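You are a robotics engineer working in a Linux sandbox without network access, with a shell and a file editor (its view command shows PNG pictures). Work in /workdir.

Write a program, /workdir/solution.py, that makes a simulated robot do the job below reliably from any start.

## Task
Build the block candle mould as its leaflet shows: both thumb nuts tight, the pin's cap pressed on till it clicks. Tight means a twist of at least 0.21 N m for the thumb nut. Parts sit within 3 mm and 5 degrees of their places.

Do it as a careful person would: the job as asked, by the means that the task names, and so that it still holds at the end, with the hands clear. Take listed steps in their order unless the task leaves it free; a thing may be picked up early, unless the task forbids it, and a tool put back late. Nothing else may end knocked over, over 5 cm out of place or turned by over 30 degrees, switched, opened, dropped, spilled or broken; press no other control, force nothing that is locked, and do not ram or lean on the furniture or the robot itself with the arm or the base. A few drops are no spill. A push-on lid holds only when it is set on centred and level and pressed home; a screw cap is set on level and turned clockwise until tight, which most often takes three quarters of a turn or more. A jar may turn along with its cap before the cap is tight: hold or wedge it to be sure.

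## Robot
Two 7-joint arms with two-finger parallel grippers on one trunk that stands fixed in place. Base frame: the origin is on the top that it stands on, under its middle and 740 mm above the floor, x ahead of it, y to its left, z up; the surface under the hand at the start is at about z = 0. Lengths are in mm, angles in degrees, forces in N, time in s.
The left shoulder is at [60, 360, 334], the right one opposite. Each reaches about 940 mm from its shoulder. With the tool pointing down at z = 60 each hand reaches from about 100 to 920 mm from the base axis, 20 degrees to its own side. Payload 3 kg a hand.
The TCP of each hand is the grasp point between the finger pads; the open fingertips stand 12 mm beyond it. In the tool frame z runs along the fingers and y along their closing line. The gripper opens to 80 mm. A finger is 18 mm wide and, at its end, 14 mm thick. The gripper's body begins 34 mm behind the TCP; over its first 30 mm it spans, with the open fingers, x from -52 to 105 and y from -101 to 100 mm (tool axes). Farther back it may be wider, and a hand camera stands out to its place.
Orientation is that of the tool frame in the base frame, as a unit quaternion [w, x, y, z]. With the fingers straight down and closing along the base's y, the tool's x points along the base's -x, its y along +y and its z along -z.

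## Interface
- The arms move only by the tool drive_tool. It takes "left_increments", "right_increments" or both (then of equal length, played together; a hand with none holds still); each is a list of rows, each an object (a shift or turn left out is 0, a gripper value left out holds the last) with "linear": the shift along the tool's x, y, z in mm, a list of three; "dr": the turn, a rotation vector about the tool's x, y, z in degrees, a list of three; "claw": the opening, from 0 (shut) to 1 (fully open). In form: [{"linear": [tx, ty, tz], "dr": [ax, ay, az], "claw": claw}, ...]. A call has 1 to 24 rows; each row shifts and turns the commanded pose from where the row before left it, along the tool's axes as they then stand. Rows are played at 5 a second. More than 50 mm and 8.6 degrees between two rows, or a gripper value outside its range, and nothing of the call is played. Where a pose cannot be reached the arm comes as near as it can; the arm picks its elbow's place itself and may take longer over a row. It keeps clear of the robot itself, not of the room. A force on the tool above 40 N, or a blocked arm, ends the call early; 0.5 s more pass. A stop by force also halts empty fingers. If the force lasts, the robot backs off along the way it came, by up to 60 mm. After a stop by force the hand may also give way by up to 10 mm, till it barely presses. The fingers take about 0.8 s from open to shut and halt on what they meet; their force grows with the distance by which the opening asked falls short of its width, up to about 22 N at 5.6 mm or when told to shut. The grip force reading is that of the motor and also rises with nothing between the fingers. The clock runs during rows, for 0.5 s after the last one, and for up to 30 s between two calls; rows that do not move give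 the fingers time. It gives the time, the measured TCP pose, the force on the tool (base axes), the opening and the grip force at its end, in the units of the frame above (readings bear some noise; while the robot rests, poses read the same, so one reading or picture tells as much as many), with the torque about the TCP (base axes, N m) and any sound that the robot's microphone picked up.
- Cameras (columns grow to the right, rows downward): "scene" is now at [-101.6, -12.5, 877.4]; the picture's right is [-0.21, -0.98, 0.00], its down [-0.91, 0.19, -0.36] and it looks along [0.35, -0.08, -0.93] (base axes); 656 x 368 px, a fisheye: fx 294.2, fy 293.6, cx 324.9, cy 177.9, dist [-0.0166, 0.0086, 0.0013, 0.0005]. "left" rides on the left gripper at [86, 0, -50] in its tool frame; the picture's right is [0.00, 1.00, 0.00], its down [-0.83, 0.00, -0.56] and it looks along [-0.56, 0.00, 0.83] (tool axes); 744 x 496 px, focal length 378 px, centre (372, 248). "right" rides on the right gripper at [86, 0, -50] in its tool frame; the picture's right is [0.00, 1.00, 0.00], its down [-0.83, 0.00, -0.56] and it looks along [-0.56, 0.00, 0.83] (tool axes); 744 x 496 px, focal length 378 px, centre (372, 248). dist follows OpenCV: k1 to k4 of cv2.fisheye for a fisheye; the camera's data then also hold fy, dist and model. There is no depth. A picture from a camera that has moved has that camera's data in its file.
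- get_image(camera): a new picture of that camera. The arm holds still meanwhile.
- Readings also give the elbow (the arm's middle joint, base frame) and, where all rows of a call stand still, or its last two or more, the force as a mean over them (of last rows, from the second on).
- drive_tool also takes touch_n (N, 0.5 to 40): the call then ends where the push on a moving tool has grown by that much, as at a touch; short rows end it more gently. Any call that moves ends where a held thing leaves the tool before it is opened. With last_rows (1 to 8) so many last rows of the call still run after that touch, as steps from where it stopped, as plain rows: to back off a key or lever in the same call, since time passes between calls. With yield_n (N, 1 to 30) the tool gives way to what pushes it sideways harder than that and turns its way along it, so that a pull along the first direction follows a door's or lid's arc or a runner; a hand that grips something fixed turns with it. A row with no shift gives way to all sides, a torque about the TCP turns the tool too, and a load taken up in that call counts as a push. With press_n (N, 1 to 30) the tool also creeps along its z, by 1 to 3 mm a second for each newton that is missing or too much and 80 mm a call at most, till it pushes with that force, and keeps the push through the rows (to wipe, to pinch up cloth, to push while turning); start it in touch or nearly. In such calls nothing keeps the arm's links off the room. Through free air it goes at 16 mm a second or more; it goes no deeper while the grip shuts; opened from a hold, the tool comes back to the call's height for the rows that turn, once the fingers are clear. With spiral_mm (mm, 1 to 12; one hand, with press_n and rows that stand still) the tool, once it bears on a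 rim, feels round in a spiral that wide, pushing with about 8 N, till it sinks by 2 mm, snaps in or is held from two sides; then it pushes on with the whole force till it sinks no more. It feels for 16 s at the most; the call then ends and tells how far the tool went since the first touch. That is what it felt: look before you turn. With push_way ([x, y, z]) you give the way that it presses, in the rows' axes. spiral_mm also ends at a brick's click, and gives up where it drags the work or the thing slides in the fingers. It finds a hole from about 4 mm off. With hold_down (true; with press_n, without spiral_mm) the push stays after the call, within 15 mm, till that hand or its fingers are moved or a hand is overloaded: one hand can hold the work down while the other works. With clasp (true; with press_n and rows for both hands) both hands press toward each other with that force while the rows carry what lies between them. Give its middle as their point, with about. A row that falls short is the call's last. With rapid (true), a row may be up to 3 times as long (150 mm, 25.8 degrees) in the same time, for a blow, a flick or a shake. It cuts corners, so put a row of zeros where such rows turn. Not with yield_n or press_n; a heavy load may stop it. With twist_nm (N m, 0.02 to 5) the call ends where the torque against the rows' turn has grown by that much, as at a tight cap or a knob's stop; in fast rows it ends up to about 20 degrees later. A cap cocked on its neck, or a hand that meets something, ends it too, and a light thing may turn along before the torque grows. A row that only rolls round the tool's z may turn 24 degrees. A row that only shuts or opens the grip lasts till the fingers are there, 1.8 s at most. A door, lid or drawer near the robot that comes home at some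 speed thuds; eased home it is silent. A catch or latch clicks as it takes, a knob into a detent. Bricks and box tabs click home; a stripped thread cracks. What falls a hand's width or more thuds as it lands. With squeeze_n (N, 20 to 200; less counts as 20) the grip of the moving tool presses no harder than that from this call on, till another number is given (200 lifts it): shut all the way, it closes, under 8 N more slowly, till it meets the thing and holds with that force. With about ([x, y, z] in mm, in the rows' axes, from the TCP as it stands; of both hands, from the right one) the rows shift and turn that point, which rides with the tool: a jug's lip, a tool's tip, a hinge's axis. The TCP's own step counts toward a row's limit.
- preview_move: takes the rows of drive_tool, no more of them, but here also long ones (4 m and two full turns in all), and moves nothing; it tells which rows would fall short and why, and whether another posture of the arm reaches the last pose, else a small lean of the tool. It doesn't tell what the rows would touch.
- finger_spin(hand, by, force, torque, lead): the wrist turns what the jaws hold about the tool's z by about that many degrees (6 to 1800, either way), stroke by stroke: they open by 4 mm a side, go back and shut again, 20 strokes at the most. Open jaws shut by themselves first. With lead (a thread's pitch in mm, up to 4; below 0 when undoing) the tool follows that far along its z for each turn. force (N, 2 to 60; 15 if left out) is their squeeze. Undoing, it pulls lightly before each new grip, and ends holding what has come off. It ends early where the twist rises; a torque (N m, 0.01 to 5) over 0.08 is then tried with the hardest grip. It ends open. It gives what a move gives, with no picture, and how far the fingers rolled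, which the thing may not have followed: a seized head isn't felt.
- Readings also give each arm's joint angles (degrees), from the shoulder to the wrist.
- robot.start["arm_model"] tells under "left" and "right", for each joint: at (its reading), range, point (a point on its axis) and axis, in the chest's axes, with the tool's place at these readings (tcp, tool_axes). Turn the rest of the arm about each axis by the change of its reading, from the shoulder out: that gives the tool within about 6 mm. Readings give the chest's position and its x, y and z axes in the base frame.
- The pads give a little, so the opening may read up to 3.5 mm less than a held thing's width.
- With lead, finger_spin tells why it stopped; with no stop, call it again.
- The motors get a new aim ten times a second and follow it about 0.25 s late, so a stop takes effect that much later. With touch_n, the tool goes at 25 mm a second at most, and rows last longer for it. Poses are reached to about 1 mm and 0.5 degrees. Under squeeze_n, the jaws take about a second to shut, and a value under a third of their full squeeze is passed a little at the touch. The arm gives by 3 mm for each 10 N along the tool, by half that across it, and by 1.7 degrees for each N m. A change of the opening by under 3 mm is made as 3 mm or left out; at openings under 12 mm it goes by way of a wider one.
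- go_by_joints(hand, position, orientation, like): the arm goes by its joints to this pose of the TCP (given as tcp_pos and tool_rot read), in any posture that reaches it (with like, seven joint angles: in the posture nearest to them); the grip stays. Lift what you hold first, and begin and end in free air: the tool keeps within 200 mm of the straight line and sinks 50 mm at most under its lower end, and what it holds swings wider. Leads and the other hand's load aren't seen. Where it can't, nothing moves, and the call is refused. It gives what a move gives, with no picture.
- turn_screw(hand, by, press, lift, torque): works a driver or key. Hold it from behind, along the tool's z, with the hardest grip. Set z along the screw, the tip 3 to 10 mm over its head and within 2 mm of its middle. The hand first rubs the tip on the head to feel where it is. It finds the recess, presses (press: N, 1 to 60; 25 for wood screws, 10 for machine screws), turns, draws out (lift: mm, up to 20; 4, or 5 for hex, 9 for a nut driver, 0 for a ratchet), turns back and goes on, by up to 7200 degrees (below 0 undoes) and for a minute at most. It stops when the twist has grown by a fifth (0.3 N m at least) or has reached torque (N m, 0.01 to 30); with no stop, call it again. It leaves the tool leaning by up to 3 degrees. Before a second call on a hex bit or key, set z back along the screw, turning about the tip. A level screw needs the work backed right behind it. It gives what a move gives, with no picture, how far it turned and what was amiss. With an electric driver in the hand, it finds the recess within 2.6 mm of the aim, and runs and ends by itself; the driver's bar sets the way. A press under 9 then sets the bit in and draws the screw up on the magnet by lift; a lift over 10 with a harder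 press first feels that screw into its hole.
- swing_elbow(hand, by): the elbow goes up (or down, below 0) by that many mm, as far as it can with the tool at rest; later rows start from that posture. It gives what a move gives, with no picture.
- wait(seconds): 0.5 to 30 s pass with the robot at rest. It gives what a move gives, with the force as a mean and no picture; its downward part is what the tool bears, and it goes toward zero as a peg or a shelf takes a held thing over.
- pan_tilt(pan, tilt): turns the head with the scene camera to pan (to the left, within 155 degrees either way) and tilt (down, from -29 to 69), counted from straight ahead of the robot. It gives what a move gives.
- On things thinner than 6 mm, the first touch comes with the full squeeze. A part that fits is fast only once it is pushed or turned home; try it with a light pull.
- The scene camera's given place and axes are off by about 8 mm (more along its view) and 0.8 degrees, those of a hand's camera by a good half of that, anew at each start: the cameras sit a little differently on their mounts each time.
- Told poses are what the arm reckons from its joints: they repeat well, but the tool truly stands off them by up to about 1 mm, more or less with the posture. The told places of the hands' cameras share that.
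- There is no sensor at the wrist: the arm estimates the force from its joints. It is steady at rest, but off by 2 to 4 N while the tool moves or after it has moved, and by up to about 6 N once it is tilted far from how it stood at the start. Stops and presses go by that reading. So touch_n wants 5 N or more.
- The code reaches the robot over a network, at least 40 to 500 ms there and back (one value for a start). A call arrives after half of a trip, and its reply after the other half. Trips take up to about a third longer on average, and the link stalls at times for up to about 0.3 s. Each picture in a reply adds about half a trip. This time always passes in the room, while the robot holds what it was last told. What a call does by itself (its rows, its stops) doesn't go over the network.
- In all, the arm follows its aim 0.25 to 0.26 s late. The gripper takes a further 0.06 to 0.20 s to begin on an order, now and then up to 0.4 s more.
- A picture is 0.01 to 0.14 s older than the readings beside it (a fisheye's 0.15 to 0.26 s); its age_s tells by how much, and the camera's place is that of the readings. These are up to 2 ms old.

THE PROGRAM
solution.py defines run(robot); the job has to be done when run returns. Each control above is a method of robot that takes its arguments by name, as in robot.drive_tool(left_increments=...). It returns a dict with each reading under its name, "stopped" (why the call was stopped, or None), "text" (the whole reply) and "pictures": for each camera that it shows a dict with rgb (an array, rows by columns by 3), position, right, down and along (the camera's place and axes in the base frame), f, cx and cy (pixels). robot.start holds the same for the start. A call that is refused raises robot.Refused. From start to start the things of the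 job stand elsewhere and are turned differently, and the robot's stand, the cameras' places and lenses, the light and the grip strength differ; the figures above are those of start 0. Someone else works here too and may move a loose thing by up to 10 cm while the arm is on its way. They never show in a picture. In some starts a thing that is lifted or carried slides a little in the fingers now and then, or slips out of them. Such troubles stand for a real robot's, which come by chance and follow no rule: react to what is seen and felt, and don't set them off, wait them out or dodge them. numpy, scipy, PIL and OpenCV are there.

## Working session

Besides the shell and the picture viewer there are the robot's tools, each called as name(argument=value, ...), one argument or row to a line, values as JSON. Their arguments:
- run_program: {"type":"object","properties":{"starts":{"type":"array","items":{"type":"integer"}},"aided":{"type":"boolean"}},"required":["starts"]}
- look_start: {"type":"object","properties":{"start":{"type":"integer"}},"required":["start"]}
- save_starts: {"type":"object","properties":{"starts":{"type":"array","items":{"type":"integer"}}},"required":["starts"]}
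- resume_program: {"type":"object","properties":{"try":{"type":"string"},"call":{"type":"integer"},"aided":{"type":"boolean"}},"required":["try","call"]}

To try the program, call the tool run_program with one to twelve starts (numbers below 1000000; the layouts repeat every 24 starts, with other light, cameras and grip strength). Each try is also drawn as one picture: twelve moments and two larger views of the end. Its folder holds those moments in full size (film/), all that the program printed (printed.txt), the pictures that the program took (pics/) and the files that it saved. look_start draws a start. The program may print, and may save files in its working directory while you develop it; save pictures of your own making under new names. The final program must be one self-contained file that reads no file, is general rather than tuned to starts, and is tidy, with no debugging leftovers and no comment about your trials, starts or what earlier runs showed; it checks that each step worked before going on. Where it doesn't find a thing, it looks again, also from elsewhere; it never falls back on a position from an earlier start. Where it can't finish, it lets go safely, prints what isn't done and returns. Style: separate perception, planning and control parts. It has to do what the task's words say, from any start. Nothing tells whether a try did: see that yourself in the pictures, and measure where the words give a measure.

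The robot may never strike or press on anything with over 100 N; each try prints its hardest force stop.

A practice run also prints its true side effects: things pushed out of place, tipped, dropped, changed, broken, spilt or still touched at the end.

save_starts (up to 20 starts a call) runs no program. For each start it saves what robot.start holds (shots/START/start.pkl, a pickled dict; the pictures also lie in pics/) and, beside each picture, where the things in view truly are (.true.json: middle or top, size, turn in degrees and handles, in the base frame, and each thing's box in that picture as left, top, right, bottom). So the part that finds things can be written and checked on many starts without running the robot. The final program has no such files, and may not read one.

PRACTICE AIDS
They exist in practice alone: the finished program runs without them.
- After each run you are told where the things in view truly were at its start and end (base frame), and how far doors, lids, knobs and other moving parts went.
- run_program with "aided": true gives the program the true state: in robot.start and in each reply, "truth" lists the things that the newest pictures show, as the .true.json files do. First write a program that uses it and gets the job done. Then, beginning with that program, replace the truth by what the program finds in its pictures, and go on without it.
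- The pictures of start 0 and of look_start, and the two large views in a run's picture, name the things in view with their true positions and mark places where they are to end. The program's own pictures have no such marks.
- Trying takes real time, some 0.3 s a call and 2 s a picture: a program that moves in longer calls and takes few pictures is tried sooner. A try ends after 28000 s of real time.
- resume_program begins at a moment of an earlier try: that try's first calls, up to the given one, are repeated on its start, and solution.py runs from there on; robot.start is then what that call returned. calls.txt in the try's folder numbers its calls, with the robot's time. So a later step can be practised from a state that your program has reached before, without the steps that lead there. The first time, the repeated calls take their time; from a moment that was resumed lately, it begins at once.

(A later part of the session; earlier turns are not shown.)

```bash
cd /workdir && wc -l src/* && ls dev runs | head -100
```

```text
   170 src/10_geometry.py
   382 src/20_kit.py
   483 src/30_perception.py
   144 src/40_arm_model.py
   497 src/50_planner.py
   298 src/60_control.py
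   269 src/70_lookout.py
   426 src/80_job.py
  2669 total
dev:
ba.py
base0.py
cm.py
dims.py
env.py
ev.py
final.py
gripset.py
gs.py
harness.py
lay.py
layid.py
layouts.pkl
lg.sh
m_all.py
m_cap.py
m_drag.py
m_drop.py
m_flip.py
m_mix.py
m_n73.py
m_near.py
m_null.py
m_nut.py
m_nut2.py
m_ped.py
m_rake.py
m_self.py
m_servo.py
m_short.py
m_slide.py
m_steps.py
m_survey.py
m_tw.py
meas.py
meas2.py
meas3.py
mk.py
mont.py
p_lay.py
p_over.py
p_self.py
pp.py
rp.py
sub.py
sum.sh
t_18.py
t_cap.py
t_capfit.py
t_case.py
t_fall.py
t_fallwhy.py
t_find.py
t_fit.py
t_flip.py
t_frames.py
t_grip.py
t_hard.py
t_inhand.py
t_kin.py
t_map.py
t_opt.py
t_opt2.py
t_plan.py
t_prof.py
t_reach.py
t_replay.py
t_reseek.py
t_retrack.py
t_seek.py
t_seekset.py
t_seekshow.py
t_self.py
t_selfeval.py
t_selffit.py
t_selfres.py
t_surv.py
t_surv2.py
t_tab.py
t_why.py
tr.py
world.py

runs:
002_start1
004_start0
005_start0
006_start8
007_start2
008_start0
009_start0
009_start1
009_start2
009_start3
010_start10
010_start11
010_start12
010_start13
010_start4
```

```bash
cd /workdir && bash dev/sum.sh 052 | head -120
```

```text
== 052_start217
pad:r30(4) pin:r(1) post:r(1) {Trouble: there is no free way for the right arm.} post:r(2) post:r(2) post:l12(4) post:r(1) flut:r12d17(3) flut:r12d17(3) smoo:r25d17(4) SLID[-1.9 -0.1 1.2 -0.1 0.5 0.0] smoo:r38d28(5) SLID[-2.4 -0.2 1.7 0.3 0.6 -0.1] smoo:r38d28(1) SLID[-1.8 -0.0 2.5 -0.4 0.2 0.1] fram:r(1) bar:r(1) SLID[-0.3 -0.2 2.5 0.0 3.1 0.1] nut:r(0) dn1.6 nut:r25(3) {Trouble: the right hand was stopped: stopped in row 6 (right hand): the held thing left the tool; the comma} {The nut is no longer in the fingers.} <SEEK nut [211.5 -607.6 -0.1 -0. -0. 0.] 0.97 None [0.97]> {The nut is found 4 mm from where it was thought to be, tilted by 0 degrees.} nut:r25(3) A:r0 A:l0 cap:r12(2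) {The mould is built.} {cpu 205 wall 2266 clock 1786}
== 052_start220
A:r40 A:r28 MOVED base[-0.4 5.7 -0.5 0.1 0.0 -0.5] A:r28 nut:r51(14)>None SLID[1.7 0.2 1.5 0.1 3.5 -0.0] sits[-2.9 1.3 -0.1 0.0 -0.0 0.0] pad:r(7)>None pad:r(1)>None pad:r30(3) pad:r29d1(0) pin:r(2) post:r(1) post:r(1) post:l(4) post:r12(7) flut:r12d17(4) flut:r25d17(4) smoo:r25d17(4) MOVED smooth wall[-0.0 -2.6 -3.0 -0.3 0.3 -0.5] MOVED smooth wall[-1.0 0.9 -2.2 -0.9 0.6 1.5] MOVED smooth wall[0.6 3.1 -1.3 1.9 -0.7 -0.7] smoo:r38d28(5) MOVED smooth wall[-0.2 1.2 -2.4 0.5 -0.1 0.2] MOVED smooth wall[0.1 -0.1 -3.0 -0.2 -0.0 0.1] {Trouble: the right hand was stopped: stopped in row 5 (right hand): the held thing left the tool; the comma} {The smooth wall is no longer in the fingers.} <SEEK smooth wall [158.2 -58.3 0.1 45.5 47. 81.8] 0.62 None [0.49, 0.5, 0.58, 0.62]> {The smooth wall is found 134 mm from where it was thought to be, tilted by 59 degrees.} smoo:r24d17(2) SLID[0.5 0.4 1.3 -0.7 -2.8 -0.1] fram:r(1) SLID[1.4 -0.2 0.7 -0.2 -4.8 0.0] bar:r(2) nut:r(1) nut:r12(2) A:r0 A:r12 cap:r(2) A:r0 {The mould is built.} {cpu 307 wall 2482 clock 1957}
== 052_start223
pad:r50(7) REF pad:r50(8) pin:r(2) post:l(2) {Trouble: the left hand was stopped: stopped in row 6 (left hand): the held thing left the tool; the command} {The post is no longer in the fingers.} <SEEK post [311. 73.7 4.6 0.3 0.2 -98.9] 0.79 rack [0.3, 0.72, 0.79, 0.79]> {The post is found 2 mm from where it was thought to be, tilted by 0 degrees.} post:l(2) post:r(1) post:r(1) post:l(2) flut:rd17(1) flut:r12d17(3) smoo:rd17(3) smoo:rd17(2) SLID[-0.7 0.4 5.3 0.4 -2.2 -0.2] fram:r(1) dn11.3 bar:l12(4) nut:l(3) nut:r12(6) MOVED nut[6.1 1.4 -2.1 -0.0 0.0 0.0] MOVED nut[-6.6 -1.8 -0.2 0.0 0.0 0.0] A:l0 A:r0 cap:r(2) SLID[-0.4 0.1 -0.7 -0.0 5.6 0.0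] cap:r5(1) SLID[-0.4 0.1 0.6 -0.0 -3.4 0.0] {The mould is built.} {cpu 241 wall 2268 clock 1747}
== 052_start231
A:r28 A:r28 MOVED base[-0.6 3.3 0.3 0.0 0.0 0.9] pad:r46(15)>None {Trouble: the fingers closed to 44 mm on the pad.} MOVED pad[0.1 3.8 0.6 0.0 -0.0 10.1] pad:r46(19)>None SLID[2.4 0.1 2.2 0.4 -24.9 0.4] MOVED pad[-0.4 -4.8 -0.4 0.0 -0.0 -0.1] sits[-0.4 -4.8 -0.4 0.0 -0.0 -0.1] pad:r30(3) SLID[0.4 0.1 0.6 -0.1 -2.3 -0.1] pin:r(2) post:r(1) post:r(1) post:r12(2) post:l12(4) flut:rd17(2) flut:r12d17(3) SLID[-0.7 0.2 2.7 -0.0 0.7 -0.2] smoo:r12d17(2) SLID[-2.0 0.3 6.4 0.0 0.2 -0.0] smoo:r12d17(1) smoo:r25d22(4) SLID[0.5 0.3 3.3 -0.0 0.2 0.2] fram:r(1) bar:r(2) nut:r12(2) nut:r(1) {Trouble: the right hand was stopped: stopped in row 12 (right hand): the held thing left the tool; the comm} {The nut is no longer in the fingers.} <SEEK nut [200.4 -656. -0. -0. 0. 0.] 0.97 None [0.97]> {The nut is found 1 mm from where it was thought to be, tilted by 0 degrees.} nut:r(1) MOVED base[0.3 2.3 0.4 -0.0 0.0 0.6] A:r25 A:r0 cap:r(2) {The mould is built.} {cpu 239 wall 2324 clock 1892}
== 052_start235
pad:r30(6) SLID[0.3 0.3 -1.1 0.0 1.8 -0.2] pad:r28d1(0) pin:r(0) post:r(0) post:r(1) post:r(1) post:r(1) flut:rd17(1) flut:rd17(1) smoo:rd17(1) MOVED smooth wall[0.2 -1.1 -4.8 -0.3 -0.2 0.2] smoo:rd17(2) fram:r(1) bar:r(3) SLID[-0.8 0.0 2.0 0.0 2.1 0.1] MOVED pin[-0.5 -0.1 -1.7 -0.1 0.3 -0.0] MOVED pin[-0.2 0.0 -1.9 -0.0 0.1 0.0] nut:r12(4) nut:l(3) A:r0 A:r0 cap:l(3) {The mould is built.} {cpu 213 wall 2238 clock 1742}
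== 052_start236
A:r40 A:r40 A:r40 nut:r(5)>None nut:r2(1)>None pad:r30(4) MOVED base[-0.6 3.4 0.0 0.0 0.0 1.2] p1.4 pin:r12(2) post:r12(2) post:r(1) post:r12(2) post:l12(4) flut:r12d17(3) flut:r25d22(4) MOVED post[2.9 1.9 1.4 1.4 -1.6 -0.1] smoo:r25d17(4) smoo:l12d17(5) fram:r(1) dn11.2 dn11.2 {Trouble: the frame stopped 11 mm above its place.} fram:r(1) bar:r(2) nut:r25(3) nut:r(1) A:r38 A:r0 cap:r12(3) {Trouble: the cap is not seen where it should be.} <SEEK cap [253.4 -536.1 -0.8 0. 0. 0.] 0.99 None [0.32, 0.99]> {The cap is found 1 mm from where it was thought to be, tilted by 0 degrees.} MOVED smooth wall[0.1 0.9 -1.4 2.0 0.3 0.4] cap:r12(3) MOVED base[-1.6 -0.1 0.1 -0.0 -0.0 1.6] sits[1.5 0.0 0.4 0.0 -0.0 -0.0] {The mould is built.} {cpu 247 wall 2403 clock 1880}
```

```bash
cd /workdir && cat src/80_job*
```

```text
# ================================================================================================
# The job
# ================================================================================================

TIGHT = 0.21  # N m
PATIENCE = 9.0  # the effort after which a step is given up; each try counts 0.3, and its trouble more
GRIP_PUSH = 23.0  # the hardest push on the cap through the grip; the fingers slip on it beyond that


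class Builder:
    """Goes through the leaflet's steps, checks each, and tries again where one did not work."""

    def __init__(self, robot, start):
        self.link, self.scene, self.arms = Link(robot), Scene(), {}
        for side in ARM_COSTS:
            model = ArmModel(start['arm_model'][side], np.array(start['chest position']))
            told_mount = inverse(tool_pose(start, side)) @ camera_pose(start['pictures'][side])
            self.arms[side] = Arm(self.link, side, model, told_mount)
        self.planner = Planner(self.scene, {side: arm.model for side, arm in self.arms.items()})
        self.pilot = Pilot(self.arms, self.planner)
        self.lookout = Lookout(self.scene, self.planner, self.pilot)
        self.seats, self.effort, self.upset = [], Counter(), False

    @property
    def grip(self):
        return next((arm.grip for arm in self.arms.values() if arm.grip), None)

    def build(self):
        if not self.seats:
            self.pilot.begin()
            self.lookout.survey()
            self.seats = leaflet_steps(*self.scene.all_of(BASE))
            checkpoint(self, 'survey')
        make_room = functools.partial(self.make_room, self.planner.elbow_room(self.seats[0].on))
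        for chore in (make_room, self.clear_the_way) * (not self.seats[0].part):
            with contextlib.suppress(GivenUp):
                while not self.attempt(chore):
                    pass
        while seat := self.next_seat():
            self.attempt(self.advance, seat)
            checkpoint(self, seat)

    def next_seat(self):
        """The seat that is due, or None. Both nuts go on their studs before either is tightened."""
        due = [seat for seat in self.seats if not seat.done and not self.can_wait(seat)]
        return min(due, key=lambda seat: (seat.kind is not due[0].kind, bool(seat.part)), default=None)

    def can_wait(self, seat):
        """Whether a nut has been tried so often that the rest of the job is better done without it."""
        return seat.kind is NUT and self.effort[self.advance, seat] > PATIENCE

    def attempt(self, action, *arguments):
        """Makes one try at something, or else the look round that trouble has called for. Gives whether it is done.

        A way that the robot refused is just planned anew.
        """
        task = action, *arguments
        if self.effort[task] > PATIENCE:
            raise GivenUp('one step has failed too often')
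        try:
            if self.upset:
                self.recover()
                return False
            self.effort[task] += 0.3
            action(*arguments)
            return True
        except Trouble as trouble:
            print(f'Trouble: {trouble}.')
            if self.pilot.route:
                self.planner.refused += [self.pilot.route] * trouble.blame
            self.effort[task] += trouble.weight or 0.3 * self.upset
            self.upset |= not isinstance(trouble, Refusal)
            return False

    def recover(self):
        """Takes the hand clear, finds whatever has moved or fallen, and notes which seats have lost their parts."""
        self.withdraw()
        self.lookout.look_round(self.seats)
        for seat in self.seats:
            if seat.part and seat.misfit(seat.part) > 2:
                print(f'The {seat.kind.name} is no longer in its place.')
                seat.part, seat.fast = None, False
        self.upset = False

    def withdraw(self):
        for arm in self.arms.values():
            if arm.has_lost_part:
                thing, arm.grip = arm.grip.thing, None
                print(f'The {thing.kind.name} is no longer in the fingers.')
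                thing.put(upright(*arm.tool[:2, 3]))
                thing.astray = True
                self.scene.things.append(thing)
        self.pilot.leave()

    def wind_up(self):
        """Sets down what is still in a hand, parks the arms, and tells what isn't done."""
        for step in (self.withdraw, self.put_away, self.withdraw, self.pilot.park):
            try:
                step()
            except Trouble as trouble:
                print(f'Trouble: {trouble}.')
        undone = [f'the {seat.kind.name} is not {"fast" if seat.part else "in its place"}'
                  for seat in self.seats if not seat.done] if self.seats else ['nothing is built']
        print(f'Not done: {", ".join(undone)}.' if undone else 'The mould is built.')

    def clear_the_way(self):
        """Moves the small parts that the mould would shut in, or that lie too near the robot for their last move."""
        for kind in (NUT, CAP):
            seats = [seat for seat in self.seats if seat.kind is kind]
            filled = self.seats[:self.seats.index(seats[0])]
            for thing in [self.grip.thing] if self.grip else self.scene.all_of(kind):
                if thing.kind is kind and (self.grip or not self.planner.direct(thing, seats, None, filled)):
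                    move = self.planner.relay(thing, seats, self.grip, filled)
                    if move:
                        self.carry_out(move)

    def advance(self, seat):
        """Does the next thing toward having a part in a seat, and fast."""
        if self.grip and (seat.part or self.grip.thing.kind is not seat.kind):
            self.put_away()
        elif seat.part:
            (self.tighten if seat.kind is NUT else self.push_home)(seat)
        elif not self.accept(seat):
            self.bring_nearer(seat)
            self.accept(seat)

    def spare(self, kind):
        return [thing for thing in self.scene.all_of(kind) if all(thing is not seat.part for seat in self.seats)]

    def accept(self, seat):
        """Counts a seat as filled if the pictures have shown a part well in it."""
        for thing in self.spare(seat.kind):
            if seat.misfit(thing) <= 1:
                seat.part, thing.place, thing.on = thing, inverse(seat.on.pose) @ thing.anchor, seat.on
        return seat.part is not None

    def bring_nearer(self, seat):
        """Moves a part to a seat or toward it: the one in the hand, else one that is out of place, else any."""
        spare = [self.grip.thing] if self.grip else self.spare(seat.kind)
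        loose = [thing for thing in spare if not self.grip and not thing.on]
        strays = [thing for thing in spare if thing.fallen or apart(thing.pose, seat.pose) < 30
                  or thing in loose and not self.planner.can_take(thing, self.scene.clutter(thing))]
        for things in (strays, [thing for thing in spare if thing not in strays]):
            move = self.planner.move(things, [seat], self.grip)
            if move:
                return self.carry_out(move)
            if any(self.drag_out(thing) or self.rake_out(thing) for thing in things if thing in loose):
                self.effort[self.advance, seat] += 1
                return
        if not self.seats[0].part and not self.grip:
            self.make_room(self.planner.elbow_room(seat.on, 360))
        raise NoWay(f'neither arm has a way to take the {seat.kind.name} to its place')

    def drag_out(self, thing):
        """Slides a part that no hand can take into the open with the fingertips. Gives whether there was a way."""
        step, access = self.planner.drag(thing) or (None, None)
        if access:
            log('DRAG', thing.kind.name, thing.middle.round(), step.round())
            arm, _, _ = self.reach(thing, access)
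            self.track_down(thing, arm.drag(step))
        return bool(access)

    def rake_out(self, thing):
        """Pushes a part into the open with the bar, while that can still be had. Gives whether there was a way."""
        bar, = self.scene.all_of(BAR)
        move = None if thing is bar or any(seat.fast for seat in self.seats) else self.planner.rake(thing, bar)
        if move is None:
            return False
        for seat in self.seats[::-1]:
            if seat.part and seat.kind is NUT:
                nut, seat.part = seat.part, None
                return self.lay_aside(nut) or self.rake_out(thing)
            if seat.part is bar:
                seat.part = None
        log('RAKE', thing.kind.name, thing.middle.round(), move.seat.sweep.round())
        arm = self.ready(move.bring.side)
        self.fetch(arm, move)
        self.pilot.enter(move.bring)
        arm.glide(move.bring.above)
        self.lookout.confirm([arm.look()], thing)
        behind = move.seat.pose @ move.twin @ inverse(arm.grip.pose)
        arm.glide(shift(z=18) @ behind)
        for goal in (behind, shift(*move.seat.sweep) @ behind):
            arm.glide(goal, pace=4, touch_n=9)
        self.track_down(thing, move.seat.sweep)
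        return True

    def track_down(self, thing, step=(0, 0, 0)):
        """Takes the hand away from a part that has slid by about a step or toppled, and looks where it is."""
        thing.put(shift(*step) @ thing.pose)
        thing.astray = True
        self.pilot.leave()
        self.lookout.hunt(thing, self.seats)

    def put_away(self):
        """Sets down the part in the hand, if there is one."""
        if self.grip:
            self.lay_aside(self.grip.thing)

    def lay_aside(self, thing):
        planner = self.planner
        move = (planner.direct(thing, planner.free_spots(thing), self.grip)
                or planner.direct(thing, planner.bare_spots(thing), self.grip) or planner.tip_over(thing, self.grip))
        if move is None:
            raise NoWay(f'there is no place to set the {thing.kind.name} down')
        self.carry_out(move)

    def carry_out(self, move):
        log('MOVE', move.thing.kind.name, move.bring.side, 'at', move.hold.pose[:3, 3], 'lean', round(tilt_of(move.hold.pose @ FINGERS_DOWN)),
            'drop', move.drop, 'cost', round(move.cost, 1), 'to', move.seat.pose[:3, 3], move.seat.on and move.seat.on.kind.name)
        arm = self.ready(move.bring.side)
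        if not arm.grip:
            self.fetch(arm, move)
            if arm.grip.hold is not move.hold:
                return self.carry_out(self.planner.move([move.thing], [move.seat], arm.grip) or move)
        self.pilot.enter(move.bring)
        if move.seat.on:
            self.fit_in(arm, move)
        else:
            self.set_down(arm, move)
        self.let_go(arm, move)

    def ready(self, side):
        """An arm, with its camera calibrated on the nearer of the large things."""
        arm = self.arms[side]
        if not arm.calibrated:
            large = self.scene.all_of(BASE) + self.scene.all_of(RACK)
            self.lookout.calibrate(arm, min(large, key=lambda thing: apart(thing.pose, shift(*arm.model.shoulder))))
        return arm

    def come_down(self, arm, route, thing):
        """Takes the open hand down a route to a thing, and follows the thing in pictures on the way."""
        planned, views = inverse(thing.pose), []
        for pose in (route.above, route.lifted, route.work):
            views.append(arm.look())
            self.lookout.confirm(views, thing)
            aim = shift(*(thing.pose @ planned @ pose)[:3, 3] - pose[:3, 3]) @ pose
            if thing.kind.period:
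                aim = turned_like(aim, yaw_of(thing.pose @ planned))
            if pose is route.work:
                arm.glide(aim, pace=4, touch_n=9)
            else:
                arm.glide(aim)
        return views

    def fetch(self, arm, move):
        thing = move.thing
        arm.open(opening_for(move.hold, True))
        self.pilot.enter(move.fetch)
        self.come_down(arm, move.fetch, thing)
        arm.shut()
        log('  gripped', arm.opening)
        if abs(arm.opening - move.hold.width + 1.3) > 2.8:
            width = arm.opening
            arm.open(opening_for(move.hold, True))
            raise Trouble(f'the fingers closed to {width:.0f} mm on the {thing.kind.name}')
        arm.grip = Grip(arm.side, thing, move.hold, inverse(arm.tool) @ thing.pose, arm.opening)
        self.scene.things.remove(thing)
        self.pilot.leave()
        arm.look()

    def hover(self, arm, move):
        """Brings a part over its seat by sight. Gives the tool's pose with the part in the seat."""
        seat, route, views, aside = move.seat, move.bring, [arm.look()], []
        marks = [seat.on, *(guide.part for guide in seat.guides)]

        def home():
            pose = arm.grip.pose
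            if not seat.kind.period:
                pose = pose @ turn(z=yaw_of(inverse(route.work @ pose) @ seat.pose @ move.twin))
            return seat.mouth @ move.twin @ inverse(pose)

        self.lookout.confirm(views, *marks)
        if marks[-1].kind is PIN:  # the part hides the pin's tip, so the hand looks past it from both sides
            arm.glide(route.above)
            for step in (28, -28):
                arm.drive([*between(arm.tool, route.above @ shift(y=step), 10), route.above @ shift(y=step)])
                aside.append(arm.look())
        for height in (None, seat.depth + 15, seat.depth + 6):
            arm.glide(route.above if height is None else shift(z=height) @ home(), pace=12 if height is None else 6)
            views = [*views[-2:], arm.look()]
            self.lookout.confirm([*aside, *views], *marks)
        return home()

    def fit_in(self, arm, move):
        """Leads a part into its seat, feeling for the way in if it is held up, and down to its place."""
        seat, home, clicks = move.seat, self.hover(arm, move), self.link.clicks
        corners, level = seat.kind.shape.corners, home[2, 3]
        foot = carry(arm.grip.pose @ inverse(move.twin), corners[corners[:, 2] < 4.5] * bool(seat.kind.period))
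        arm.glide(shift(z=seat.depth + 1.5) @ home, pace=2)
        arm.approach(shift(z=seat.depth + 1.5) @ home, foot)
        self.probe(arm, level + max(seat.depth - 4.5, -0.5), 3.5 if seat.kind is CAP else 2.5)
        if seat.kind is BAR:  # it has taken the pin's tip, and now goes over the studs
            over_studs = seat.pose @ inverse(seat.mouth) @ home
            arm.drive(between(arm.tool, shift(z=arm.tool[2, 3] - level) @ over_studs, 1))
            self.probe(arm, level + seat.depth - 10.5, 2.5)
        for force in (7, 12):
            arm.sink(level + (move.drop or -3), 3 if move.drop > 5 else 1.5, touch_n=force)
            left = arm.tool[2, 3] - level - move.drop
            log('  down', round(left, 1))
            if left <= (3.5 if seat.kind is CAP else 2):
                break
        else:
            arm.grip.stops += 1
            if arm.grip.stops < 2 or seat.kind not in RACKED:  # else it is let go, and the pictures tell how it sits
                raise Trouble(f'the {seat.kind.name} stopped {left:.0f} mm above its place')
        if seat.kind is CAP:
            if self.link.clicks == clicks:
                arm.press(level - 2.5, GRIP_PUSH)
            seat.fast = self.link.clicks > clicks

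    @staticmethod
    def probe(arm, height, reach):
        """Takes a part through the mouth of its seat, and feels round for it if the part is held up."""
        short = arm.sink(height)
        log('  probe short', round(short, 1))
        if short > 1.8:
            before = arm.tool  # dev
            arm.feel(reach, 8)
            log('  SPIRAL', as_step(inverse(before) @ arm.tool))
            if arm.tool[2, 3] - height > 2.5:
                raise Trouble(f'the {arm.grip.thing.kind.name} is held up at the mouth of its place')

    def set_down(self, arm, move):
        route = move.bring
        arm.glide(route.above)
        arm.glide(route.lifted)
        arm.sink(route.work[2, 3] - 1, 3, touch_n=7)

    def let_go(self, arm, move):
        thing, seat = move.thing, move.seat
        arm.open(opening_for(move.hold, False))
        arm.grip = None
        thing.put(seat.mouth, seat.on)
        self.scene.things.append(thing)
        if seat.tilt is not None:  # it comes to rest by itself
            return self.track_down(thing)
        self.look_back(arm, thing)
        log('  sits', as_step(inverse(seat.pose) @ thing.pose))

    def look_back(self, arm, thing):
        """Takes the hand away, and checks from two heights how a thing was left. Gives the pictures."""
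        try:
            self.pilot.leave('above')
            views = [arm.look()]
            self.pilot.leave()
            views.insert(0, arm.look())
            self.lookout.confirm(views, thing)
        except Trouble:
            thing.astray = True
            raise
        for pin in self.scene.all_of(PIN):
            if thing.kind in RACKED and thing.on and pin.on is thing.on:
                self.lookout.confirm_upright(views, pin)
        return views

    def reach(self, part, access):
        """Takes a hand to a part that stays on its ground. Gives the arm, its opening and its latest pictures."""
        if access is None:
            raise NoWay(f'neither arm has room to work on the {part.kind.name}')
        hold, route = access
        log('ACCESS', route.side, round(tilt_of(hold.pose @ FINGERS_DOWN)), round(route.cost, 1))
        arm, opening = self.ready(route.side), opening_for(hold, False) if hold.width else 0
        arm.open(opening)
        self.pilot.enter(route)
        return arm, opening, self.come_down(arm, route, part.on or part)

    def make_room(self, places):
        """Slides the empty base to the best of some places that a hand can take it to, in as many grips as needed."""
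        base = self.seats[0].on
        for step in (np.subtract(place, (*base.pose[:2, 3], 0)) for place in places):
            if np.linalg.norm(step) < 7:
                return
            access = self.planner.access(base, base.pose, BASE.holds, along(step))
            if access:
                self.slide(base, step, access)
                return self.make_room(places)

    def slide(self, base, step, access):
        arm, opening, _ = self.reach(base, access)
        arm.shut()
        log('  gripped', arm.opening, step)
        before = base.pose
        base.put(shift(*arm.haul(step)) @ before)
        arm.open(opening)
        self.look_back(arm, base)
        if (base.pose - before)[:3, 3] @ unit(step) < 3:
            raise Trouble('the base did not slide')

    def tighten(self, seat):
        """Screws down a nut that sits on its stud, and checks its twist and its height."""
        access = self.planner.access(seat.part, shift(z=-THREAD) @ seat.pose, NUT.holds,
                                     lambda work: stroke_poses(seat.pose, work)[1:])
        arm, opening, views = self.reach(seat.part, access)
        gap = self.lookout.gauge(views, seat.part, shift(z=-THREAD) @ seat.pose, THREAD)
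        felt = Wrench(arm, seat.pose, opening).tighten(gap, TIGHT + 0.04)
        views = self.look_back(arm, seat.on)
        gap = self.lookout.gauge(views, seat.part, shift(z=-THREAD) @ seat.pose, THREAD)
        if gap > 2 or not felt:
            raise Trouble(f'a nut stands {gap:.1f} mm over the bar and {"took" if felt else "did not take"} its twist')
        seat.fast = True

    def push_home(self, seat):
        """Presses with the shut fingers on a cap that sits on the pin, till it clicks."""
        clicks = self.link.clicks
        arm, _, _ = self.reach(seat.part, self.planner.access(seat.part, seat.part.pose, CAP_PUSHES))
        level = arm.tool[2, 3] - 4
        arm.sink(level - 1)
        arm.press(level - 4, 36)
        self.pilot.leave()
        seat.fast = self.link.clicks > clicks
        if not seat.fast:
            raise Trouble('the cap did not click')


def run(robot):
    builder = Builder(robot, robot.start)
    try:
        builder.build()
    except (Impasse, Trouble) as reason:
        print(f'Giving up: {reason}.')
    except (ArithmeticError, LookupError, ValueError) as error:
        print(f'Giving up: a reckoning failed with {error!r}.')
    builder.wind_up()
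```

```bash
cd /workdir && cat src/50_planner* | head -260
```

```text
class Clutter:
    """Points on the skins of the things that an arm has to keep clear of."""

    def __init__(self, things, *others):
        self.points = np.concatenate([[(0, 0, -999)], *others,
                                      *(carry(thing.pose, thing.kind.shape.skin) for thing in things)])
        self.tree = cKDTree(self.points[::3])

    def distance(self, points):
        return np.minimum(self.tree.query(points, distance_upper_bound=150)[0], 150)

    def near(self, pose, reach):
        """The points within a level reach of a pose."""
        return self.points[np.linalg.norm(self.points[:, :2] - pose[:2, 3], axis=1) < reach]


class Scene:
    """What the program knows of the things on the table. A part in a hand is not among them."""

    def __init__(self):
        self.things, self.table = [], None
        self.rests = []  # the seats on which the frame and the bar were laid out
        self.strangers = np.zeros((0, 3))  # points on things that are no part of the job

    def all_of(self, kind):
        return [thing for thing in self.things if thing.kind is kind]

    @property
    def placed(self):
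        """The things whose places are known."""
        return [thing for thing in self.things if not thing.astray and not (thing.on and thing.on.astray)]

    def blockers(self, *without):
        return [(thing.pose, thing.kind.shape.solids) for thing in self.placed if thing not in without]

    def clutter(self, without=None, filled=()):
        """The clutter without one thing, as it will be once some more seats are filled."""
        coming = [Thing(seat.kind, seat.pose) for seat in filled]
        things = [thing for thing in self.things if thing is not without]
        return Clutter(things + coming, self.strangers, ArmModel.PEDESTALS)

    def vacant(self, kind, seats=None):
        """Those of some seats, or else of the rack's slots, that are for a kind and have none like it in them."""
        seats = rack_slots(*self.all_of(RACK)) if seats is None else seats
        return [seat for seat in seats if seat.kind is kind and not self.is_taken(kind, seat.pose)]

    def is_taken(self, kind, pose):
        """Whether a known thing of a kind's shape is about where one at some pose would be."""
        middle = Thing(kind, pose).middle
        return any(np.linalg.norm((thing.middle - middle) * [1, 1, 0.6]) < 14
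                   for thing in self.placed if thing.kind.shape is kind.shape)


@dataclass(eq=False)
class Route:
    """A way between a gate high over the table and a pose for work, from which it rises straight up."""
    side: str
    gate: np.ndarray
    above: np.ndarray
    lifted: np.ndarray
    work: np.ndarray
    stroke: list  # the poses that the hand has to go through from the pose for work
    posture: np.ndarray  # at the gate
    cost: float


@dataclass(eq=False)
class Move:
    """How one arm takes a part to a seat."""
    thing: Thing
    hold: Hold
    fetch: Route
    seat: Seat
    twin: np.ndarray
    drop: float
    bring: Route
    cost: float


GATE_HEIGHT = 330.0
ROOM = box((-400, 680), (-1000, 540), (-400, 1400))  # the arms stay within this
PARKED = {'left': np.array([0, -54, 0, 132, 0, 102, 0.0]), 'right': np.array([-18, -42, -28, 126, -20, 95, -12.0])}
ARM_COSTS = {'right': 0.0, 'left': 2.0}
STROKE = 60.0  # how far a nut is turned in one grip
# How a route may bow on its way up: a climb with a step and a tilt toward a heading, which is 0 away from the
# shoulder, and then the height of its gate.
BOWS = [(40, *bow, GATE_HEIGHT) for bow in ((0, 0, 0), (45, 0, 0), (0, 15, 0), (90, 0, 0), (-45, 0, 0),
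                                            (40, 15, 70), (40, 15, -70), (-90, 0, 0), (0, -15, 0))]
BOWS += [(130, 100, 0, 0, GATE_HEIGHT), (170, 116, -36, -11, 190), (125, 160, -35, 0, 190)]
WIDE_BOWS = [(climb, step, tilt, heading, height) for height, heading, (climb, step), tilt in itertools.product(
    (GATE_HEIGHT, 190), sorted(range(-150, 181, 30), key=abs), ((25, 70), (130, 60), (40, 130), (110, 130)), (0, -25))]


def gap_to_solids(points, pose, solids):
    """The least distance from some points to each of some boxes at a pose, up to 10 mm."""
    local = pose[:3, :3].T @ points.T - (pose[:3, 3] @ pose[:3, :3])[:, None]
    low, high = solids[:, 0].min(axis=0) - 10, solids[:, 1].max(axis=0) + 10
    near = ((local > low[:, None]) & (local < high[:, None])).all(axis=0)
    return box_distance(local.T[near], solids).min(axis=0, initial=10) if near.any() else np.full(len(solids), 10.0)


def hand_is_clear(points, poses, opening):
    solids, berths = hand_solids(opening), ArmModel.BERTHS
    points = np.r_[points, berths[np.abs(berths[:, 1] - poses[0][1, 3]) < 300]]
    needed = np.where(np.arange(len(solids)) < 6, 0.8, 4.0)
    for pose in poses:
        lowest = pose[2, 3] + (solids * pose[2, :3]).min(axis=1).sum(axis=1)
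        if (lowest < needed).any() or (
                gap_to_solids(points[points[:, 2] > lowest.min() - 5], pose, solids) < needed).any():
            return False
    return True


def opening_for(hold, taking):
    return min(80.0, max(hold.width + (16 if taking else 8), 13))


def holds_as_it_lies(thing, clutter):
    """More holds for a part that has fallen: from above, with the fingertips as low as its ground allows."""
    kind, near = thing.kind, clutter.near(thing.pose, 400)
    found = [Hold(shift(z=kind.height) @ turn(x=180) @ hold.pose, hold.width, hold.cost, True)
             for hold in kind.holds if hold.rough and tilt_of(thing.pose) > 170]
    seeds = [hold for hold in kind.holds if hold.pose[2, 2] < -0.999]
    for flip, seed, share, pitch in itertools.product(kind.flips, seeds, (0.55, 0.75, 1), (0, 20, -12, -24, 35, 46)):
        height = share * kind.height if share < 1 else min(seed.pose[2, 3], kind.height - 3)
        pose = thing.pose @ flip @ shift(z=height - seed.pose[2, 3]) @ seed.pose
        across = pose[:3, 1].copy()
        down = unit(across[2] * across - UP)
        pose[:3, :3] = np.c_[np.cross(across, down), across, down]
        for sink in (15, 8, 4, 2.5, 1.2, 0.4) if abs(across[2]) < 0.72 else ():
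            work = pose @ shift(z=min(sink - tip_depth(pitch), 0)) @ turn(y=pitch)
            if hand_is_clear(near, [work], opening_for(seed, True)):
                cost = seed.cost + 6 * abs(across[2]) + 2 * share - 1
                found += [Hold(inverse(thing.pose) @ work, seed.width, cost + 5 * rough, rough)
                          for rough in (False, True)]
                break
    return found


def holds_for(thing, clutter):
    return thing.kind.holds + (holds_as_it_lies(thing, clutter) if thing.fallen else [])


def presses_on(thing):
    """Ways to set the shut fingertips on a part as it lies, on its middle or toward its corners."""
    skin, found, spots = carry(thing.pose, thing.kind.shape.skin), [], [thing.middle]
    for spot in thing.middle + 0.6 * (carry(thing.pose, thing.kind.shape.corners) - thing.middle):
        if all(np.linalg.norm((spot - other)[:2]) > 20 for other in spots):
            spots.append(spot)
    for rank, spot in enumerate(spots):
        top = shift(*spot[:2], skin[np.linalg.norm((skin - spot)[:, :2], axis=1) < 17, 2].max(initial=0))
        found += [Hold(inverse(thing.pose) @ top @ hold.pose, 0, hold.cost + 2 * bool(rank))
                  for hold in DRAGS if hand_is_clear(skin, [top @ hold.pose], 0)]
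    return found


def on_table(kind, pose):
    """A part's pose, moved till the part rests on the table with its middle over the origin."""
    return shift(*-carry(pose, [0, 0, kind.height / 2])[:2], -carry(pose, kind.shape.skin)[:, 2].min()) @ pose


def tipped(kind, hold, tilt):
    """How a hand can set a part on the table so near to a tilt that it falls that way: one pose, or none."""
    leeway, drop = (14, 0.5) if tilt else (32, 5)
    poses = [FINGERS_DOWN @ turn(y=pitch) @ inverse(hold.pose) for pitch in range(-40, 71, 2)]
    for pose in sorted(poses, key=lambda pose: abs(tilt_of(pose) - tilt)):
        if abs(tilt_of(pose) - tilt) > leeway:
            break
        for low in (shift(z=height) @ on_table(kind, pose) for height in (0, drop)):
            if hand_is_clear(np.zeros((0, 3)), [low @ hold.pose], opening_for(hold, False)):
                return [low]
    return []


def stroke_poses(axis, start, angle=STROKE):
    """The poses of a tool that turns a nut clockwise about an upright axis."""
    pivot = shift(*axis[:3, 3])
    return [pivot @ turn(z=-turned) @ inverse(pivot) @ start
            for turned in np.linspace(0, angle, int(abs(angle) / 7.6) + 2)]


def along(step):
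    """The motion of a tool that goes through a step, as a function of its first pose."""
    return lambda start: between(start, shift(*step) @ start, 10)


class Planner:
    """Chooses the arm, the hold and the arm's postures for each move of a part."""

    def __init__(self, scene, models):
        self.scene, self.models = scene, models
        self.refused = []  # the routes that the robot said it can't follow
        self.other_arm = {side: models[other].balls(PARKED[other]) for side, other in itertools.permutations(models)}

    def gaps(self, side, postures, clutter):
        """For each posture, the arm's gaps to its own body, to the other arm and to the room's things."""
        model = self.models[side]
        balls = model.balls(postures)
        room, links = -box_distance(balls, [ROOM])[..., 0], (model.LINK_OF >= 3) & (model.LINK_OF <= 6)
        clear = np.minimum(balls[:, links, 2] - 12, clutter.distance(balls[:, links]) - 7)
        room[:, links] = np.minimum(room[:, links], clear)
        return np.c_[model.own_gap(balls), model.gap_to_arm(balls, self.other_arm[side]),
                     (room - model.RADII)[:, model.LINK_OF >= 3].min(axis=1)]

    def strain(self, side, postures, clutter):
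        """How awkward each posture is; infinite where the arm is at a limit or too near anything."""
        model, strain = self.models[side], np.full(len(postures), np.inf)
        usable = np.nan_to_num(model.slack(postures).min(axis=1)) >= 1.5
        if usable.any():
            postures = postures[usable]
            agility = np.linalg.svd(model.jacobians(postures)[1], compute_uv=False)[:, -1]
            gaps = self.gaps(side, postures, clutter) - [0, 3, 0]
            margins = np.c_[model.slack(postures) / 15, (agility - 15) / 50, (gaps + 2) / [42, 45, 27]]
            costs = 4 * (np.clip(1 - margins, 0, 1) ** 2).sum(axis=1) + np.clip(6 - gaps, 0, 8).sum(axis=1) / 2
            costs += np.abs(postures[:, [2, 4]]).sum(axis=1) / 300
            strain[usable] = np.where(margins.min(axis=1) > 0, costs, np.inf)
        return strain

    def stances(self, side, pose, clutter):
        """The usable postures for a pose, easiest first, and their strains."""
        postures = self.models[side].postures(pose)
        strain = self.strain(side, postures, clutter)
        order = np.argsort(strain)[:np.isfinite(strain).sum()]
        return postures[order], strain[order]

    def trace(self, side, starts, poses, clutter):
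        """Follows poses from several postures. Gives the last postures and the cost of each way."""
        model = self.models[side]
        chain = model.follow(starts, poses)
        worst = self.strain(side, chain.reshape(-1, 7), clutter).reshape(-1, len(starts)).max(axis=0)
        cramped = np.nan_to_num(model.slack(chain)).min(axis=(0, 2)) < 8
        return chain[-1], np.maximum(0.3 * worst, worst - 3) + 2.5 * cramped

    def sweep_is_clear(self, side, start, end, clutter, load):
        """Whether the arm and its load stay in free air while the joints turn evenly."""
        model = self.models[side]
        postures = np.linspace(start, end, int(np.abs(end - start).max() / 4) + 2)
        hand, tools = model.LINK_OF == 7, model.frames(postures)[-1]
        gaps = [*self.gaps(side, postures, clutter).T,
                (clutter.distance(model.balls(postures)[:, hand]) - model.RADII[hand]).min(axis=1),
                tools[:, 2, 3] - GATE_HEIGHT + 60]
        if load is not None:
            gaps.append(clutter.distance([carry(tool, load) for tool in tools]).min(axis=1))
        return all(gap.min() >= min(12, gap[0], gap[-1]) - 1 for gap in gaps)

    def way(self, side, start, end, load=None):
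        """Postures that lead from one posture in free air to another. The load is a held part's points."""
        clutter = self.scene.clutter()
        if self.sweep_is_clear(side, start, end, clutter, load):
            return [end]
        chance = np.random.default_rng(0)
        for spread in (20, 35, 55):
            vias = start + chance.uniform(0.2, 0.8, (1500, 1)) * (end - start) + chance.normal(0, spread, (1500, 7))
            tools = self.models[side].frames(vias)[-1]
            vias = vias[(tools[:, 2, 3] > GATE_HEIGHT) & (tools[:, 2, 2] < -0.4)]
            vias = vias[self.strain(side, vias, clutter) < 5]
            vias = sorted(vias, key=lambda via: np.linalg.norm(via - start) + np.linalg.norm(via - end))[:30]
            firsts = [via for via in vias if self.sweep_is_clear(side, start, via, clutter, load)]
```

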